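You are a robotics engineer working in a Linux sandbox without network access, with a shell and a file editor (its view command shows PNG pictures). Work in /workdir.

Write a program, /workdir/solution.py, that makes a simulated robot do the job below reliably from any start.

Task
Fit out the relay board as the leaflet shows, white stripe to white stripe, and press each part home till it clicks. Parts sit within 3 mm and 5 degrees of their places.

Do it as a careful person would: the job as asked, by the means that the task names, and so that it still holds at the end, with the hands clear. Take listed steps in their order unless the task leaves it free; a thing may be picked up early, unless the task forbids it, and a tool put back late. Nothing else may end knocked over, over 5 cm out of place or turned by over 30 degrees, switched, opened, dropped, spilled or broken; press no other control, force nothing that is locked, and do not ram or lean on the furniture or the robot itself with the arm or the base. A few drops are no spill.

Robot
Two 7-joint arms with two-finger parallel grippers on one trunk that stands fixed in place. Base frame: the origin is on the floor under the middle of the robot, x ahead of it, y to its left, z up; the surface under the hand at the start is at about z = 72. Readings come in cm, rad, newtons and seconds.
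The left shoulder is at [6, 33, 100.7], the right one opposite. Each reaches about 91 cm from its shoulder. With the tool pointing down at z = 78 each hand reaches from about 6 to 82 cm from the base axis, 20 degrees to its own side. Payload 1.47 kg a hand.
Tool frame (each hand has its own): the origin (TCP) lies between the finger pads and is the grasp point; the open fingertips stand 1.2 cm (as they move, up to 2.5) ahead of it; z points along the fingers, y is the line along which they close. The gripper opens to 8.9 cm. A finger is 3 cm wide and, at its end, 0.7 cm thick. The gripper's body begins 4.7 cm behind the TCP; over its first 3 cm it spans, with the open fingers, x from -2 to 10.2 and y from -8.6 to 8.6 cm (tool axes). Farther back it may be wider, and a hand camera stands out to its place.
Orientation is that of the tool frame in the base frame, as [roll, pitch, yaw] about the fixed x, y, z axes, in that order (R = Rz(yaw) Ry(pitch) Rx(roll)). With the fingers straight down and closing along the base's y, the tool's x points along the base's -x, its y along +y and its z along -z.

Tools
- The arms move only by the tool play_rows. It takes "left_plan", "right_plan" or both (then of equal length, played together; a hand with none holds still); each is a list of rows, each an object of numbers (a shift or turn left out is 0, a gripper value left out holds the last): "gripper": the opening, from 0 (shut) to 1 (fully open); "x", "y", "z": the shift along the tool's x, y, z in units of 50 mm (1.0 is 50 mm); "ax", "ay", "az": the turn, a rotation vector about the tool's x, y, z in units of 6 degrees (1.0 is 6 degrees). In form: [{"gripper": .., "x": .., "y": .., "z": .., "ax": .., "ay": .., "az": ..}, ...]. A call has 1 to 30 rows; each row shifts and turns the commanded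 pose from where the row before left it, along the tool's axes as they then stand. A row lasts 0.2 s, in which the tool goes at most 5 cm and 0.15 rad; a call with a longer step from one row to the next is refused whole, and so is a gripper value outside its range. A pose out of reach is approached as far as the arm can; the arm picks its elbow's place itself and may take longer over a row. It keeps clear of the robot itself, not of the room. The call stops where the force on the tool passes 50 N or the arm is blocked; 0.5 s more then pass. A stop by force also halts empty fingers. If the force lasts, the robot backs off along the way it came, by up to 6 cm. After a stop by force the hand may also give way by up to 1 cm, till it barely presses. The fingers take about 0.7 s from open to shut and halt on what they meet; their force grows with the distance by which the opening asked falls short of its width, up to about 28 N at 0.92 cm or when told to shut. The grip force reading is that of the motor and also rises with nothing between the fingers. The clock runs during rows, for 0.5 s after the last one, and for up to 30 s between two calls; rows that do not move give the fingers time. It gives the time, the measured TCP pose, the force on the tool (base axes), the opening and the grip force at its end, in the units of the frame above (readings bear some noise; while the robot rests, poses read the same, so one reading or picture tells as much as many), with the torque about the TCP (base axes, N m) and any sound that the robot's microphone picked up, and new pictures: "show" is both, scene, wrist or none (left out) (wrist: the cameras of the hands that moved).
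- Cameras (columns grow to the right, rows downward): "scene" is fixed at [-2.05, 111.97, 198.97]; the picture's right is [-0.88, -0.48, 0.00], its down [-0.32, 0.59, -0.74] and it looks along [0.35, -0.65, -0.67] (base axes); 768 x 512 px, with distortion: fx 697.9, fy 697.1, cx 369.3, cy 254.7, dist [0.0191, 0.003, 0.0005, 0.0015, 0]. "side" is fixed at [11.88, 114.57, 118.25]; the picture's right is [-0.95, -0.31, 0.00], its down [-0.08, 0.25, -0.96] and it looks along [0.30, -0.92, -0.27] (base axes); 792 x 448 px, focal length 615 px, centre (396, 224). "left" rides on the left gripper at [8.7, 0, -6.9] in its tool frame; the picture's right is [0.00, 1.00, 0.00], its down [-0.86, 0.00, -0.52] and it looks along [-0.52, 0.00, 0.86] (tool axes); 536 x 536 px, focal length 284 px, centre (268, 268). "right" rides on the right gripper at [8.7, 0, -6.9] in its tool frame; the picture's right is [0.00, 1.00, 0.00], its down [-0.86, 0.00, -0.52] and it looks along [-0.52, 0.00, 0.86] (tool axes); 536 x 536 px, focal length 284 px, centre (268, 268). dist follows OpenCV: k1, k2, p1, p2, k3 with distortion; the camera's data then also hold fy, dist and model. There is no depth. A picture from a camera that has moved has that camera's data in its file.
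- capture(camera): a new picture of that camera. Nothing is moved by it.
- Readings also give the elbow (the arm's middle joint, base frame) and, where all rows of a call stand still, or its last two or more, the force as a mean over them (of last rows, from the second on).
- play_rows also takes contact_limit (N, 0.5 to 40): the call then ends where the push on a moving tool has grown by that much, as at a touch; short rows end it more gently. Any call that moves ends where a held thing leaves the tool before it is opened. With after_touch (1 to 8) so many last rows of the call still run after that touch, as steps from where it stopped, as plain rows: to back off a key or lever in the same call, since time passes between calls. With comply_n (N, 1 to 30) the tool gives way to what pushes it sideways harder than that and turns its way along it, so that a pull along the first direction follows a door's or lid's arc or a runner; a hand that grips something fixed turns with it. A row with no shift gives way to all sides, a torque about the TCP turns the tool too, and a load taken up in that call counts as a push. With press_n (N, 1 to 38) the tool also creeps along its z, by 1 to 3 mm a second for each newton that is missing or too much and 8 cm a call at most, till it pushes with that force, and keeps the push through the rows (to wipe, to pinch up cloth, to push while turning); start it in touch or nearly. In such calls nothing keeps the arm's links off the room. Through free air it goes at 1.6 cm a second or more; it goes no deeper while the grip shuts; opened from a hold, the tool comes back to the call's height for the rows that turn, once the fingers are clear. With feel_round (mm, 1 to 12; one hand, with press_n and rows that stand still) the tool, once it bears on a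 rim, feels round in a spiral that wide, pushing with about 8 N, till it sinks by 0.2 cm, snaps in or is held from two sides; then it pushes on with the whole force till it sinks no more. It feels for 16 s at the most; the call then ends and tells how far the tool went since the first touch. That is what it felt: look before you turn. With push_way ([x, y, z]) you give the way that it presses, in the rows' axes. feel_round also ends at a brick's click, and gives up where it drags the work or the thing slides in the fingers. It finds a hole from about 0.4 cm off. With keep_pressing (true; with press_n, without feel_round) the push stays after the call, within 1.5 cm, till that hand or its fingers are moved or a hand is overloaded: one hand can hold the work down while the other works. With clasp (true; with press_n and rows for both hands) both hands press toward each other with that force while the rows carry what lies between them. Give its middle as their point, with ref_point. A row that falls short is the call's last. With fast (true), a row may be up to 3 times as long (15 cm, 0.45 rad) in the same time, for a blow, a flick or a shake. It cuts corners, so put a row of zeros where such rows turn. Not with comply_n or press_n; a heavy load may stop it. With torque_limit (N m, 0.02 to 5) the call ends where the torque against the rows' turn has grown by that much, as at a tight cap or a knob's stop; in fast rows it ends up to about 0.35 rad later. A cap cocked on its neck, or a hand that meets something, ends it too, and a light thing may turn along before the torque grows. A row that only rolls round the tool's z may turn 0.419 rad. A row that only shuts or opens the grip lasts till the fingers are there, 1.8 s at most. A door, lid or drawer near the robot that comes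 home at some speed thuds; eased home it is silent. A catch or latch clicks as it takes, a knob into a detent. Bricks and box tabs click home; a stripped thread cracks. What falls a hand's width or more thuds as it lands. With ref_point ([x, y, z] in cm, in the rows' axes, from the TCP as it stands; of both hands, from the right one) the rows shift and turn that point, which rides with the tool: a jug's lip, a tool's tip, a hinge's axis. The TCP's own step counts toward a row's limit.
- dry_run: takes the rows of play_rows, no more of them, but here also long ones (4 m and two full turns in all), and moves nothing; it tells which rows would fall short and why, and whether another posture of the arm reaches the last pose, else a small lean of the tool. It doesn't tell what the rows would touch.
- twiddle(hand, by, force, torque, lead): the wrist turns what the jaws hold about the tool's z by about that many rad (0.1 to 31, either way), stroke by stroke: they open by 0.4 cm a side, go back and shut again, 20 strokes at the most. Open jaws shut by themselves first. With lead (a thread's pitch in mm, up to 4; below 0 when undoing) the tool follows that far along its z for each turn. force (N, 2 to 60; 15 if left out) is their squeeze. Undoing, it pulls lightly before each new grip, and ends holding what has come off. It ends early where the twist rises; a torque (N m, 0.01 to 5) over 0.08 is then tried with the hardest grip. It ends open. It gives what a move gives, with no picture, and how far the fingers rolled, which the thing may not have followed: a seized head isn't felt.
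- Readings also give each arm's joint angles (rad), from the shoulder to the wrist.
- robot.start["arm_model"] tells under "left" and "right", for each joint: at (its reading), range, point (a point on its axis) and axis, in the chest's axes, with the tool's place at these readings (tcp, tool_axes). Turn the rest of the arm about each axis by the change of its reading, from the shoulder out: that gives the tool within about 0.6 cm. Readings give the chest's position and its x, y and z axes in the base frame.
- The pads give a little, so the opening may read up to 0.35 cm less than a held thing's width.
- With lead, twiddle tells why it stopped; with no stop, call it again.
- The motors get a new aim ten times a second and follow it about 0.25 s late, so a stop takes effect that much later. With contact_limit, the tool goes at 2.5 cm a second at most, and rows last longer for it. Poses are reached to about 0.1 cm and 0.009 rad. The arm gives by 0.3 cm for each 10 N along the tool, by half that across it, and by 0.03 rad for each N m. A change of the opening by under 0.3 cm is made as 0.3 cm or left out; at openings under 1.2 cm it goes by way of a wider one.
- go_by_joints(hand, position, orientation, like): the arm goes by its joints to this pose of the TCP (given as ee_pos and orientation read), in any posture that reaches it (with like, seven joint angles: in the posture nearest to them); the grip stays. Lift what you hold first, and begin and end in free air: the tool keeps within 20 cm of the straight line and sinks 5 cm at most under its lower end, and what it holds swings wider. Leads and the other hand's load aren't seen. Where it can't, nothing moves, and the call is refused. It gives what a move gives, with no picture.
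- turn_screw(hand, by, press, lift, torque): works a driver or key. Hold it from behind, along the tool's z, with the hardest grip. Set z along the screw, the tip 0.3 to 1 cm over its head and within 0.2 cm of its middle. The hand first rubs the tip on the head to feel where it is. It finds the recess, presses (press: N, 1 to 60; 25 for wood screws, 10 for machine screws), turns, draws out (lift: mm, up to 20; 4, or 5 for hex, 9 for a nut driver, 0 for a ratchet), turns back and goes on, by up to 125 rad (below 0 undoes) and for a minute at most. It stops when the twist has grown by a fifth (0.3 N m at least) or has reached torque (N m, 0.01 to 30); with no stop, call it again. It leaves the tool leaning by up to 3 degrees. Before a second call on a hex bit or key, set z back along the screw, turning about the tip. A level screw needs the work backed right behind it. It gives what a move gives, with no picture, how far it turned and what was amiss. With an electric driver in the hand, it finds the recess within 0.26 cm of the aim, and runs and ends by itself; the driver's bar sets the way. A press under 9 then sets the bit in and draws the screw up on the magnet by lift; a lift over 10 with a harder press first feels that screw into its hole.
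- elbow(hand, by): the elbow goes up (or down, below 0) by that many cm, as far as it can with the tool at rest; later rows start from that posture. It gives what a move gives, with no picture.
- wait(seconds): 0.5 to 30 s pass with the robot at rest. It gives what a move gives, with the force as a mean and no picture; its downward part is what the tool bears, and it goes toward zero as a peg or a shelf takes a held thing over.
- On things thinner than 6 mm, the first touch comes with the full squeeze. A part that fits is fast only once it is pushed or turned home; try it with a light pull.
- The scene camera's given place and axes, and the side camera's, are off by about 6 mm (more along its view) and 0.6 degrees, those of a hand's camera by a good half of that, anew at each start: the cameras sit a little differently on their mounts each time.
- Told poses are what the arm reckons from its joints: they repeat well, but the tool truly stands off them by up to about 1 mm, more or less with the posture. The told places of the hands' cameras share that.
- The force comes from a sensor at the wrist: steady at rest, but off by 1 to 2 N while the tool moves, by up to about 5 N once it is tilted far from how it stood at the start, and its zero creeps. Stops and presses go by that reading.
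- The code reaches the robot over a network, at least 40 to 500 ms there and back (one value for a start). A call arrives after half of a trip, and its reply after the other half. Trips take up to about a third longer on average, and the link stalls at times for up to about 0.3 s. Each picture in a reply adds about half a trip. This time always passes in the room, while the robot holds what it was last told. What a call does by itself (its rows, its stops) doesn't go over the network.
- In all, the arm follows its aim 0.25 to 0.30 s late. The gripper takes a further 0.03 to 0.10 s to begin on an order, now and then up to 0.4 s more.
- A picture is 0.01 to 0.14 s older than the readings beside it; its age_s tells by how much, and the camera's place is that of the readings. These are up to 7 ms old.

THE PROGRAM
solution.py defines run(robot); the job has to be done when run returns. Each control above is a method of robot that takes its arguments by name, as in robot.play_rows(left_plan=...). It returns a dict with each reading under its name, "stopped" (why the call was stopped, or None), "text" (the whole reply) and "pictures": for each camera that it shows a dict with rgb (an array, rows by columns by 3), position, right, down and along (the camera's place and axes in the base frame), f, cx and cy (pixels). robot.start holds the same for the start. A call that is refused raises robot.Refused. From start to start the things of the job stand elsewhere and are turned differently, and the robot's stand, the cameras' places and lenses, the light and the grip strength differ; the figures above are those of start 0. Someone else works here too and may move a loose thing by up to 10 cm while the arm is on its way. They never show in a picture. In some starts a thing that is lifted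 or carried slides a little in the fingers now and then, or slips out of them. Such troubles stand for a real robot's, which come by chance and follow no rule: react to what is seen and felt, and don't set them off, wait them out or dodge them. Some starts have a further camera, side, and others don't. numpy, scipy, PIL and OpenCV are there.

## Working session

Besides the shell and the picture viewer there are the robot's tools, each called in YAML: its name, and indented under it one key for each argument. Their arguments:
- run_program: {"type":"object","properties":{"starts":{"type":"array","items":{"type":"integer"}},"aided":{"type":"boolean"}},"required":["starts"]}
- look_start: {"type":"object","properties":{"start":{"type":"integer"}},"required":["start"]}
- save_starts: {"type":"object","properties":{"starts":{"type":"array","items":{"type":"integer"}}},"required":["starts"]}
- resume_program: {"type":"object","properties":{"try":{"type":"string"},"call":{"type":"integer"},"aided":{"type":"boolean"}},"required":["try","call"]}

Start 0 reads:
t: 0.0
left_ee_pos: [45.44, 8.7, 105.23]
left_orientation: [-3.142, 0.0, -3.14]
left_contact_force: [0.0, 0.0, 0.0]
left_ft_torque: [0.0, 0.0, 0.0]
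left_width: 8.88
left_gripper_force: 0.1
left_joint angles: [0.473, -0.056, 0.077, 1.859, 0.003, 1.339, -2.59]
left_elbow: [9.01, 31.0, 130.22]
right_ee_pos: [45.58, -27.1, 97.74]
right_orientation: [3.142, 0.0, -3.14]
right_contact_force: [0.0, 0.0, 0.0]
right_ft_torque: [0.0, 0.0, 0.0]
right_width: 8.88
right_gripper_force: 0.1
right_joint angles: [0.614, -0.264, -0.431, 2.26, -0.12, 1.124, -2.894]
right_elbow: [4.8, -36.5, 130.21]
chest position: [0.01, 0.0, 100.72]
chest axes: [[1.0, 0.0004, 0.0], [-0.0004, 1.0, 0.0], [0.0, 0.0, 1.0]]
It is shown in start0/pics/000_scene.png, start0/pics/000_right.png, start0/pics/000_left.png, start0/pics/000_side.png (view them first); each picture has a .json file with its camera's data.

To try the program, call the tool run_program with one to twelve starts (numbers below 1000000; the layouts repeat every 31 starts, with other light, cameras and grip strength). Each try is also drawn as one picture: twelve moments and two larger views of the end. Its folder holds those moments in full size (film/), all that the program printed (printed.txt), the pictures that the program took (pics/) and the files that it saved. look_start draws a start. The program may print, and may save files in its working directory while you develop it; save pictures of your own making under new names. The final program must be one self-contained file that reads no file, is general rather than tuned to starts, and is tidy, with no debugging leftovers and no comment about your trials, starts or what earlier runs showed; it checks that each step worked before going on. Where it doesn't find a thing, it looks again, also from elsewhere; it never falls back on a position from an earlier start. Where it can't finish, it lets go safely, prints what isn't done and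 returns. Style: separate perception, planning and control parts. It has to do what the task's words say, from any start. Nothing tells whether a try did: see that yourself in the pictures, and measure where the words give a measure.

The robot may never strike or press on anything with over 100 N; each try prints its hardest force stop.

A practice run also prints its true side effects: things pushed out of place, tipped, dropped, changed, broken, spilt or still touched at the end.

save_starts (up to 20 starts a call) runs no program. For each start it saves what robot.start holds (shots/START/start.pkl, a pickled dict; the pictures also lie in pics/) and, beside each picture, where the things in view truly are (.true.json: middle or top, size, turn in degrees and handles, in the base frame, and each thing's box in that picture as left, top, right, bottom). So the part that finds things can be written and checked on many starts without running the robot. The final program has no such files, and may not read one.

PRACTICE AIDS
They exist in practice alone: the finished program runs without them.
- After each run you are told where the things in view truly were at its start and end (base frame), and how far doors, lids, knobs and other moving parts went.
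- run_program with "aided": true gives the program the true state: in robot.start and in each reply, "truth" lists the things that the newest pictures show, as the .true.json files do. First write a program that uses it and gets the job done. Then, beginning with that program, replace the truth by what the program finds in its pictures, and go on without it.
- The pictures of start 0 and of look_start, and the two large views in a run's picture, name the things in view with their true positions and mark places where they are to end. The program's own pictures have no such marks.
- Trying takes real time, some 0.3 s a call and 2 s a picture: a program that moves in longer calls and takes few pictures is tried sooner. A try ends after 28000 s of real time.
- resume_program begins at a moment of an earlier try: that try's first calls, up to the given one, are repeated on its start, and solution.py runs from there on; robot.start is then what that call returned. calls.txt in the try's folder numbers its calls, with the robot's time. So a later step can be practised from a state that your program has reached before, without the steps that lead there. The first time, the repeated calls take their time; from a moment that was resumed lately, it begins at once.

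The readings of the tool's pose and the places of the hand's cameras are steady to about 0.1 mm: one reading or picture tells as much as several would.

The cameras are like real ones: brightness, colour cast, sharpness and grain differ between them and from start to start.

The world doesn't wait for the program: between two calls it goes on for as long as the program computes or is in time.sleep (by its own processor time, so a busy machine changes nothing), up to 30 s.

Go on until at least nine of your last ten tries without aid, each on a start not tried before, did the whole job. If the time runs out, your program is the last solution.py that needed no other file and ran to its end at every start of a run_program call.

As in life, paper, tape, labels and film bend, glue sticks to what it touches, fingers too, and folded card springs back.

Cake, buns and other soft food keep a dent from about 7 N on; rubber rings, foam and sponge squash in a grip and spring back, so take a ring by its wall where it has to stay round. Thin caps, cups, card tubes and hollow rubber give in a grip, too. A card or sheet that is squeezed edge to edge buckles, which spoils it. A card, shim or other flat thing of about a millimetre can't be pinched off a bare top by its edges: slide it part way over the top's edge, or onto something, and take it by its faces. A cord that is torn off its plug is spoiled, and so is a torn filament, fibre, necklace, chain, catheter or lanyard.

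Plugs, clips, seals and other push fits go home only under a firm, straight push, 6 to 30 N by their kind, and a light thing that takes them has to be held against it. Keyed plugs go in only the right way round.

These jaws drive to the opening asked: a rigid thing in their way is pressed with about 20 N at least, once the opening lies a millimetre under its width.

```bash
cd /workdir; ls -laR . | head -60; for f in start0/pics/*.json; do echo $f; cat $f; echo; done; nproc; free -g; python -V
```

```text
.:
total 16
drwxr-xr-x  4 agent agent 4096 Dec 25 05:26 .
drwxr-xr-x 22 root  root  4096 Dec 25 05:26 ..
drwxr-xr-x  2 agent agent 4096 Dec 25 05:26 pics
drwxr-xr-x  3 agent agent 4096 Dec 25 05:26 start0

./pics:
total 8
drwxr-xr-x 2 agent agent 4096 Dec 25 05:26 .
drwxr-xr-x 4 agent agent 4096 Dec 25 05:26 ..

./start0:
total 12
drwxr-xr-x 3 agent agent 4096 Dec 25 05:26 .
drwxr-xr-x 4 agent agent 4096 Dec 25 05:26 ..
drwxr-xr-x 2 agent agent 4096 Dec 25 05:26 pics

./start0/pics:
total 1636
drwxr-xr-x 2 agent agent   4096 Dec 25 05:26 .
drwxr-xr-x 3 agent agent   4096 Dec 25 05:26 ..
-rw-r--r-- 1 agent agent    190 Jan  1  1970 000_left.json
-rw-r--r-- 1 agent agent 336216 Jan  1  1970 000_left.png
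-rw-r--r-- 1 agent agent    190 Jan  1  1970 000_right.json
-rw-r--r-- 1 agent agent 409014 Jan  1  1970 000_right.png
-rw-r--r-- 1 agent agent    272 Jan  1  1970 000_scene.json
-rw-r--r-- 1 agent agent 476291 Jan  1  1970 000_scene.png
-rw-r--r-- 1 agent agent    196 Jan  1  1970 000_side.json
-rw-r--r-- 1 agent agent 419116 Jan  1  1970 000_side.png
start0/pics/000_left.json
{"position": [36.81, 8.73, 112.11], "right": [-0.0038, 1.0, 0.0013], "down": [0.856, 0.0025, 0.5171], "along": [0.5171, 0.0031, -0.856], "f": 284.1, "cx": 268.0, "cy": 268.0, "age_s": 0.013}
start0/pics/000_right.json
{"position": [36.98, -27.21, 104.63], "right": [-0.0032, 1.0, 0.0017], "down": [0.856, 0.0019, 0.517], "along": [0.517, 0.0031, -0.856], "f": 284.1, "cx": 268.0, "cy": 268.0, "age_s": 0.027}
start0/pics/000_scene.json
{"position": [-2.05, 111.97, 198.97], "right": [-0.8798, -0.4754, 0.0], "down": [-0.3189, 0.59, -0.7417], "along": [0.3526, -0.6526, -0.6707], "f": 697.9, "cx": 369.3, "cy": 254.7, "fy": 697.1, "dist": [0.0191, 0.003, 0.0005, 0.0015, 0], "model": "radial", "age_s": 0.097}
start0/pics/000_side.json
{"position": [11.88, 114.57, 118.25], "right": [-0.95, -0.3122, 0.0], "down": [-0.0836, 0.2544, -0.9635], "along": [0.3008, -0.9153, -0.2678], "f": 615.4, "cx": 396.0, "cy": 224.0, "age_s": 0.101}
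2
               total        used        free      shared  buff/cache   available
Mem:               3           0           3           0           0           3
Swap:              0           0           0
Python 3.13.15
```

View /workdir/start0/pics/000_scene.png

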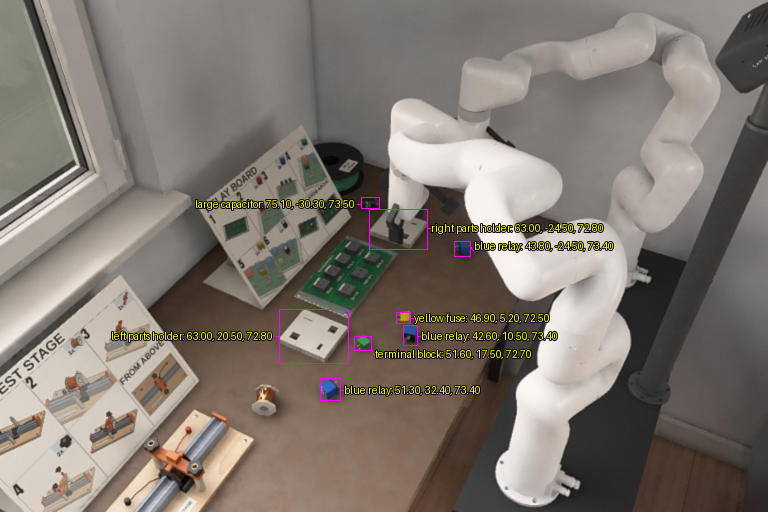

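View /workdir/start0/pics/000_right.png

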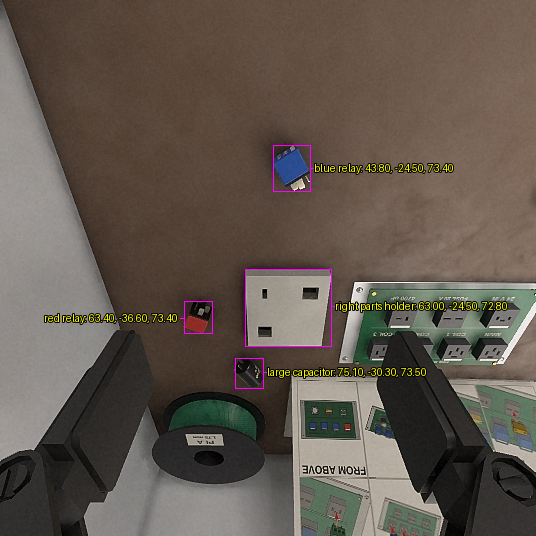

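View /workdir/start0/pics/000_left.png

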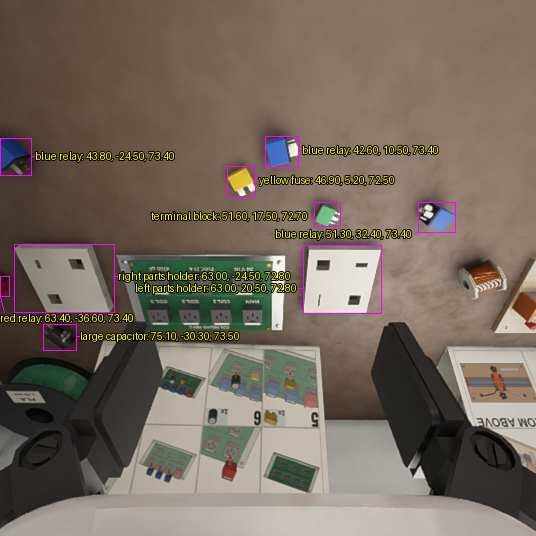

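View /workdir/start0/pics/000_side.png

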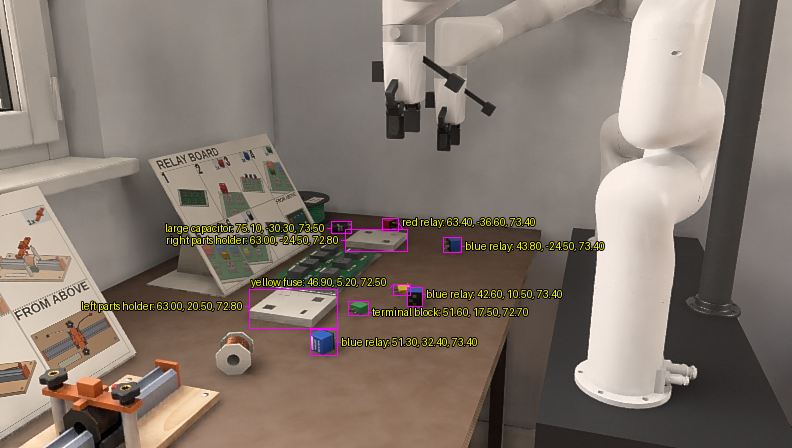

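save_starts:
  starts: [0,1,2,3,4,5,6,7,8,9,10,11,12,13,14,15,16,17,18,19]

```text
shots/0: start.pkl, pics/000_scene.true.json, pics/000_right.true.json, pics/000_left.true.json, pics/000_side.true.json
shots/1: start.pkl, pics/000_scene.true.json, pics/000_right.true.json, pics/000_left.true.json, pics/000_side.true.json
shots/2: start.pkl, pics/000_scene.true.json, pics/000_right.true.json, pics/000_left.true.json, pics/000_side.true.json
shots/3: start.pkl, pics/000_scene.true.json, pics/000_right.true.json, pics/000_left.true.json, pics/000_side.true.json
shots/4: start.pkl, pics/000_scene.true.json, pics/000_right.true.json, pics/000_left.true.json, pics/000_side.true.json
shots/5: start.pkl, pics/000_scene.true.json, pics/000_right.true.json, pics/000_left.true.json, pics/000_side.true.json
shots/6: start.pkl, pics/000_scene.true.json, pics/000_right.true.json, pics/000_left.true.json, pics/000_side.true.json
shots/7: start.pkl, pics/000_scene.true.json, pics/000_right.true.json, pics/000_left.true.json, pics/000_side.true.json
shots/8: start.pkl, pics/000_scene.true.json, pics/000_right.true.json, pics/000_left.true.json, pics/000_side.true.json
shots/9: start.pkl, pics/000_scene.true.json, pics/000_right.true.json, pics/000_left.true.json, pics/000_side.true.json
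shots/10: start.pkl, pics/000_scene.true.json, pics/000_right.true.json, pics/000_left.true.json, pics/000_side.true.json
shots/11: start.pkl, pics/000_scene.true.json, pics/000_right.true.json, pics/000_left.true.json, pics/000_side.true.json
shots/12: start.pkl, pics/000_scene.true.json, pics/000_right.true.json, pics/000_left.true.json, pics/000_side.true.json
shots/13: start.pkl, pics/000_scene.true.json, pics/000_right.true.json, pics/000_left.true.json, pics/000_side.true.json
shots/14: start.pkl, pics/000_scene.true.json, pics/000_right.true.json, pics/000_left.true.json, pics/000_side.true.json
shots/15: start.pkl, pics/000_scene.true.json, pics/000_right.true.json, pics/000_left.true.json, pics/000_side.true.json
shots/16: start.pkl, pics/000_scene.true.json, pics/000_right.true.json, pics/000_left.true.json, pics/000_side.true.json
shots/17: start.pkl, pics/000_scene.true.json, pics/000_right.true.json, pics/000_left.true.json, pics/000_side.true.json
shots/18: start.pkl, pics/000_scene.true.json, pics/000_right.true.json, pics/000_left.true.json, pics/000_side.true.json
shots/19: start.pkl, pics/000_scene.true.json, pics/000_right.true.json, pics/000_left.true.json, pics/000_side.true.json
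```

look_start:
  start: 1

```text
t: 0.0
left_ee_pos: [42.59, 18.23, 103.28]
left_orientation: [-3.142, 0.0, -3.14]
left_contact_force: [0.0, 0.0, 0.0]
left_ft_torque: [0.0, 0.0, 0.0]
left_width: 8.88
left_gripper_force: 0.0
left_joint angles: [0.681, -0.297, -0.26, 2.145, -0.079, 1.285, -2.686]
left_elbow: [4.01, 36.4, 130.2]
right_ee_pos: [41.12, -21.25, 107.31]
right_orientation: [3.141, 0.0, 3.142]
right_contact_force: [0.0, 0.0, 0.0]
right_ft_torque: [0.0, 0.0, 0.0]
right_width: 8.88
right_gripper_force: 0.1
right_joint angles: [0.501, -0.374, -0.145, 2.101, -0.052, 1.408, -2.766]
right_elbow: [1.32, -36.49, 129.91]
chest position: [0.01, 0.0, 100.69]
chest axes: [[1.0, 0.0, 0.0], [0.0, 1.0, 0.0], [0.0, 0.0, 1.0]]
pictures: runs/002_start1/pics/000_scene.png, runs/002_start1/pics/000_right.png, runs/002_start1/pics/000_left.png, runs/002_start1/pics/000_side.png
```

```bash
cd /workdir; ls shots/0 shots/0/pics; cat shots/0/pics/000_scene.true.json; echo; cat shots/0/pics/000_left.true.json; python -c "
import pickle
d=pickle.load(open('shots/0/start.pkl','rb'))
for k,v in d.items():
    if k=='pictures':
        for c,p in v.items(): print(c,{a:(b if a!='rgb' else b.shape) for a,b in p.items()})
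    else: print(k,':',v)
"
```

```text
shots/0:
pics
start.pkl

shots/0/pics:
000_left.json
000_left.png
000_left.true.json
000_right.json
000_right.png
000_right.true.json
000_scene.json
000_scene.png
000_scene.true.json
000_side.json
000_side.png
000_side.true.json
{"time_s": 0.0, "things": [{"name": "red relay", "centre": [63.4, -36.6, 73.4], "size": [2.8, 2.8, 3.8], "yaw": -24.0, "tilt": 90, "foot_top_z": [72.0, 74.8]}, {"name": "blue relay", "centre": [51.3, 32.4, 73.4], "size": [2.8, 2.8, 3.8], "yaw": 69.0, "tilt": 90, "foot_top_z": [72.0, 74.8], "box": [320, 378, 340, 400]}, {"name": "blue relay", "centre": [42.6, 10.5, 73.4], "size": [2.8, 2.8, 3.8], "yaw": -76.0, "tilt": 90, "foot_top_z": [72.0, 74.8], "box": [403, 325, 417, 345]}, {"name": "blue relay", "centre": [43.8, -24.5, 73.4], "size": [2.8, 2.8, 3.8], "yaw": -148.0, "tilt": 90, "foot_top_z": [72.0, 74.8], "box": [454, 241, 470, 256]}, {"name": "terminal block", "centre": [51.6, 17.5, 72.7], "size": [2.6, 1.5, 3.2], "yaw": -21.0, "tilt": 90, "foot_top_z": [72.0, 73.5], "box": [354, 336, 371, 350]}, {"name": "yellow fuse", "centre": [46.9, 5.2, 72.5], "size": [3.0, 1.2, 3.3], "yaw": -64.0, "tilt": 86, "foot_top_z": [71.8, 73.2], "box": [396, 312, 410, 323]}, {"name": "large capacitor", "centre": [75.1, -30.3, 73.5], "size": [3.0, 3.0, 5.1], "yaw": -149.0, "tilt": 90, "foot_top_z": [72.0, 75.0], "box": [361, 197, 379, 208]}, {"name": "right parts holder", "centre": [63.0, -24.5, 72.8], "size": [11.0, 12.5, 1.6], "yaw": -90.0, "tilt": 0, "foot_top_z": [72.0, 73.6], "box": [369, 209, 427, 249]}, {"name": "left parts holder", "centre": [63.0, 20.5, 72.8], "size": [11.0, 12.5, 1.6], "yaw": -90.0, "tilt": 0, "foot_top_z": [72.0, 73.6], "box": [279, 309, 348, 363]}]}
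{"time_s": 0.0, "things": [{"name": "red relay", "centre": [63.4, -36.6, 73.4], "size": [2.8, 2.8, 3.8], "yaw": -24.0, "tilt": 90, "foot_top_z": [72.0, 74.8], "box": [0, 276, 9, 296]}, {"name": "blue relay", "centre": [51.3, 32.4, 73.4], "size": [2.8, 2.8, 3.8], "yaw": 69.0, "tilt": 90, "foot_top_z": [72.0, 74.8], "box": [418, 202, 455, 232]}, {"name": "blue relay", "centre": [42.6, 10.5, 73.4], "size": [2.8, 2.8, 3.8], "yaw": -76.0, "tilt": 90, "foot_top_z": [72.0, 74.8], "box": [265, 136, 298, 167]}, {"name": "blue relay", "centre": [43.8, -24.5, 73.4], "size": [2.8, 2.8, 3.8], "yaw": -148.0, "tilt": 90, "foot_top_z": [72.0, 74.8], "box": [0, 138, 31, 175]}, {"name": "terminal block", "centre": [51.6, 17.5, 72.7], "size": [2.6, 1.5, 3.2], "yaw": -21.0, "tilt": 90, "foot_top_z": [72.0, 73.5], "box": [314, 202, 340, 226]}, {"name": "yellow fuse", "centre": [46.9, 5.2, 72.5], "size": [3.0, 1.2, 3.3], "yaw": -64.0, "tilt": 86, "foot_top_z": [71.8, 73.2], "box": [227, 166, 255, 196]}, {"name": "large capacitor", "centre": [75.1, -30.3, 73.5], "size": [3.0, 3.0, 5.1], "yaw": -149.0, "tilt": 90, "foot_top_z": [72.0, 75.0], "box": [43, 324, 76, 350]}, {"name": "right parts holder", "centre": [63.0, -24.5, 72.8], "size": [11.0, 12.5, 1.6], "yaw": -90.0, "tilt": 0, "foot_top_z": [72.0, 73.6], "box": [14, 244, 114, 312]}, {"name": "left parts holder", "centre": [63.0, 20.5, 72.8], "size": [11.0, 12.5, 1.6], "yaw": -90.0, "tilt": 0, "foot_top_z": [72.0, 73.6], "box": [303, 245, 381, 313]}]}stopped : None
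text : t: 0.0
left_ee_pos: [45.44, 8.7, 105.23]
left_orientation: [-3.142, 0.0, -3.14]
left_contact_force: [0.0, 0.0, 0.0]
left_ft_torque: [0.0, 0.0, 0.0]
left_width: 8.88
left_gripper_force: 0.1
left_joint angles: [0.473, -0.056, 0.077, 1.859, 0.003, 1.339, -2.59]
left_elbow: [9.01, 31.0, 130.22]
right_ee_pos: [45.58, -27.1, 97.74]
right_orientation: [3.142, 0.0, -3.14]
right_contact_force: [0.0, 0.0, 0.0]
right_ft_torque: [0.0, 0.0, 0.0]
right_width: 8.88
right_gripper_force: 0.1
right_joint angles: [0.614, -0.264, -0.431, 2.26, -0.12, 1.124, -2.894]
right_elbow: [4.8, -36.5, 130.21]
chest position: [0.01, 0.0, 100.72]
chest axes: [[1.0, 0.0004, 0.0], [-0.0004, 1.0, 0.0], [0.0, 0.0, 1.0]]
t : 0.0
left_ee_pos : [45.44, 8.7, 105.23]
left_orientation : [-3.142, 0.0, -3.14]
left_contact_force : [0.0, 0.0, 0.0]
left_ft_torque : [0.0, 0.0, 0.0]
left_width : 8.88
left_gripper_force : 0.1
left_joint angles : [0.473, -0.056, 0.077, 1.859, 0.003, 1.339, -2.59]
left_elbow : [9.01, 31.0, 130.22]
right_ee_pos : [45.58, -27.1, 97.74]
right_orientation : [3.142, 0.0, -3.14]
right_contact_force : [0.0, 0.0, 0.0]
right_ft_torque : [0.0, 0.0, 0.0]
right_width : 8.88
right_gripper_force : 0.1
right_joint angles : [0.614, -0.264, -0.431, 2.26, -0.12, 1.124, -2.894]
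right_elbow : [4.8, -36.5, 130.21]
chest position : [0.01, 0.0, 100.72]
chest axes : [[1.0, 0.0004, 0.0], [-0.0004, 1.0, 0.0], [0.0, 0.0, 1.0]]
scene {'position': array([ -2.05, 111.97, 198.97]), 'right': array([-0.8798, -0.4754,  0.    ]), 'down': array([-0.3189,  0.59  , -0.7417]), 'along': array([ 0.3526, -0.6526, -0.6707]), 'f': 697.9, 'cx': 369.3, 'cy': 254.7, 'fy': 697.1, 'dist': array([0.0191, 0.003 , 0.0005, 0.0015, 0.    ]), 'model': 'radial', 'age_s': 0.097, 'rgb': (512, 768, 3)}
right {'position': array([ 36.98, -27.21, 104.63]), 'right': array([-0.0032,  1.    ,  0.0017]), 'down': array([0.856 , 0.0019, 0.517 ]), 'along': array([ 0.517 ,  0.0031, -0.856 ]), 'f': 284.1, 'cx': 268.0, 'cy': 268.0, 'age_s': 0.027, 'rgb': (536, 536, 3)}
left {'position': array([ 36.81,   8.73, 112.11]), 'right': array([-0.0038,  1.    ,  0.0013]), 'down': array([0.856 , 0.0025, 0.5171]), 'along': array([ 0.5171,  0.0031, -0.856 ]), 'f': 284.1, 'cx': 268.0, 'cy': 268.0, 'age_s': 0.013, 'rgb': (536, 536, 3)}
side {'position': array([ 11.88, 114.57, 118.25]), 'right': array([-0.95  , -0.3122,  0.    ]), 'down': array([-0.0836,  0.2544, -0.9635]), 'along': array([ 0.3008, -0.9153, -0.2678]), 'f': 615.4, 'cx': 396.0, 'cy': 224.0, 'age_s': 0.101, 'rgb': (448, 792, 3)}
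arm_model : {'left': {'at': [0.47333, -0.0555, 0.07697, 1.8586, 0.00367, 1.33797, -2.59059], 'range': [[-3.05433, 3.05433], [-2.02458, 2.05949], [-3.05433, 3.05433], [-0.05236, 3.15905], [-3.05433, 3.05433], [-1.65806, 3.10669], [-3.05433, 3.05433]], 'point': [[6.0, 33.0, 0.0], [6.0, 33.0, 0.0], [4.55, 33.74, 29.25], [9.02, 31.0, 29.55], [38.96, 12.64, 29.19], [38.96, 12.64, 29.19], [45.44, 8.68, 19.5]], 'axis': [[0.0, 0.0, -1.0], [0.4558, 0.8901, 0.0], [0.0493, -0.0253, -0.9985], [0.5228, 0.8524, 0.0043], [-0.83, 0.5079, 0.2304], [0.5221, 0.8529, 0.0007], [-0.0007, -0.0004, 1.0]], 'slides': [False, False, False, False, False, False, False], 'tcp': [45.45, 8.69, 4.52], 'tool_axes': [[-1.0, -0.0017, -0.0007], [-0.0017, 1.0, 0.0004], [0.0007, 0.0004, -1.0]]}, 'right': {'at': [0.61366, -0.26302, -0.43075, 2.2595, -0.12008, 1.12399, -2.8941], 'range': [[-3.05433, 3.05433], [-2.02458, 2.05949], [-3.05433, 3.05433], [-0.05236, 3.15905], [-3.05433, 3.05433], [-1.65806, 3.10669], [-3.05433, 3.05433]], 'point': [[6.0, -33.0, 0.0], [6.0, -33.0, 0.0], [-0.23, -37.39, 28.29], [4.8, -36.53, 29.53], [38.2, -29.02, 21.7], [38.2, -29.02, 21.7], [45.57, -27.15, 12.01]], 'axis': [[0.0, 0.0, 1.0], [-0.5758, 0.8176, 0.0], [-0.2125, -0.1497, 0.9656], [-0.1936, 0.9751, 0.1085], [0.8745, 0.2217, -0.4314], [-0.2455, 0.9694, 0.0005], [0.0007, 0.0007, -1.0]], 'slides': [False, False, False, False, False, False, False], 'tcp': [45.58, -27.14, -2.97], 'tool_axes': [[-1.0, -0.0006, -0.0007], [-0.0006, 1.0, 0.0007], [0.0007, 0.0007, -1.0]]}}
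```

View /workdir/runs/002_start1/pics/000_scene.png

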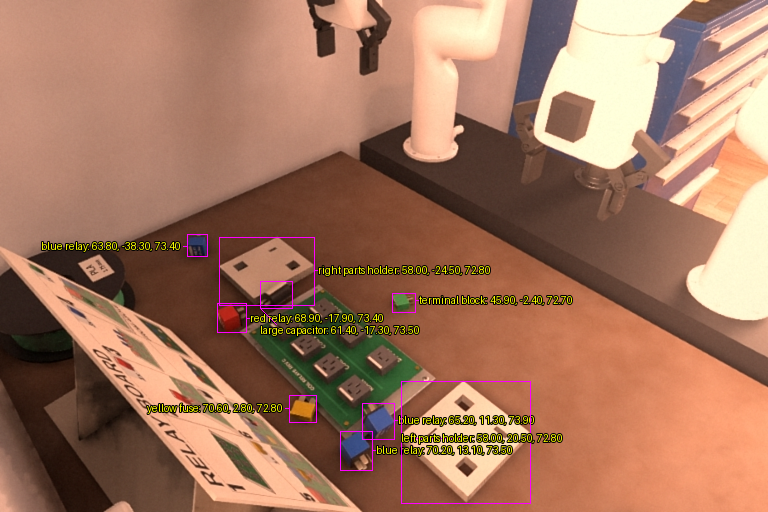

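save_starts:
  starts: [20,21,22,23,24,25,26,27,28,29,30]

```text
shots/20: start.pkl, pics/000_scene.true.json, pics/000_right.true.json, pics/000_left.true.json, pics/000_side.true.json
shots/21: start.pkl, pics/000_scene.true.json, pics/000_right.true.json, pics/000_left.true.json, pics/000_side.true.json
shots/22: start.pkl, pics/000_scene.true.json, pics/000_right.true.json, pics/000_left.true.json, pics/000_side.true.json
shots/23: start.pkl, pics/000_scene.true.json, pics/000_right.true.json, pics/000_left.true.json, pics/000_side.true.json
shots/24: start.pkl, pics/000_scene.true.json, pics/000_right.true.json, pics/000_left.true.json, pics/000_side.true.json
shots/25: start.pkl, pics/000_scene.true.json, pics/000_right.true.json, pics/000_left.true.json, pics/000_side.true.json
shots/26: start.pkl, pics/000_scene.true.json, pics/000_right.true.json, pics/000_left.true.json, pics/000_side.true.json
shots/27: start.pkl, pics/000_scene.true.json, pics/000_right.true.json, pics/000_left.true.json, pics/000_side.true.json
shots/28: start.pkl, pics/000_scene.true.json, pics/000_right.true.json, pics/000_left.true.json, pics/000_side.true.json
shots/29: start.pkl, pics/000_scene.true.json, pics/000_right.true.json, pics/000_left.true.json, pics/000_side.true.json
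shots/30: start.pkl, pics/000_scene.true.json, pics/000_right.true.json, pics/000_left.true.json, pics/000_side.true.json
```

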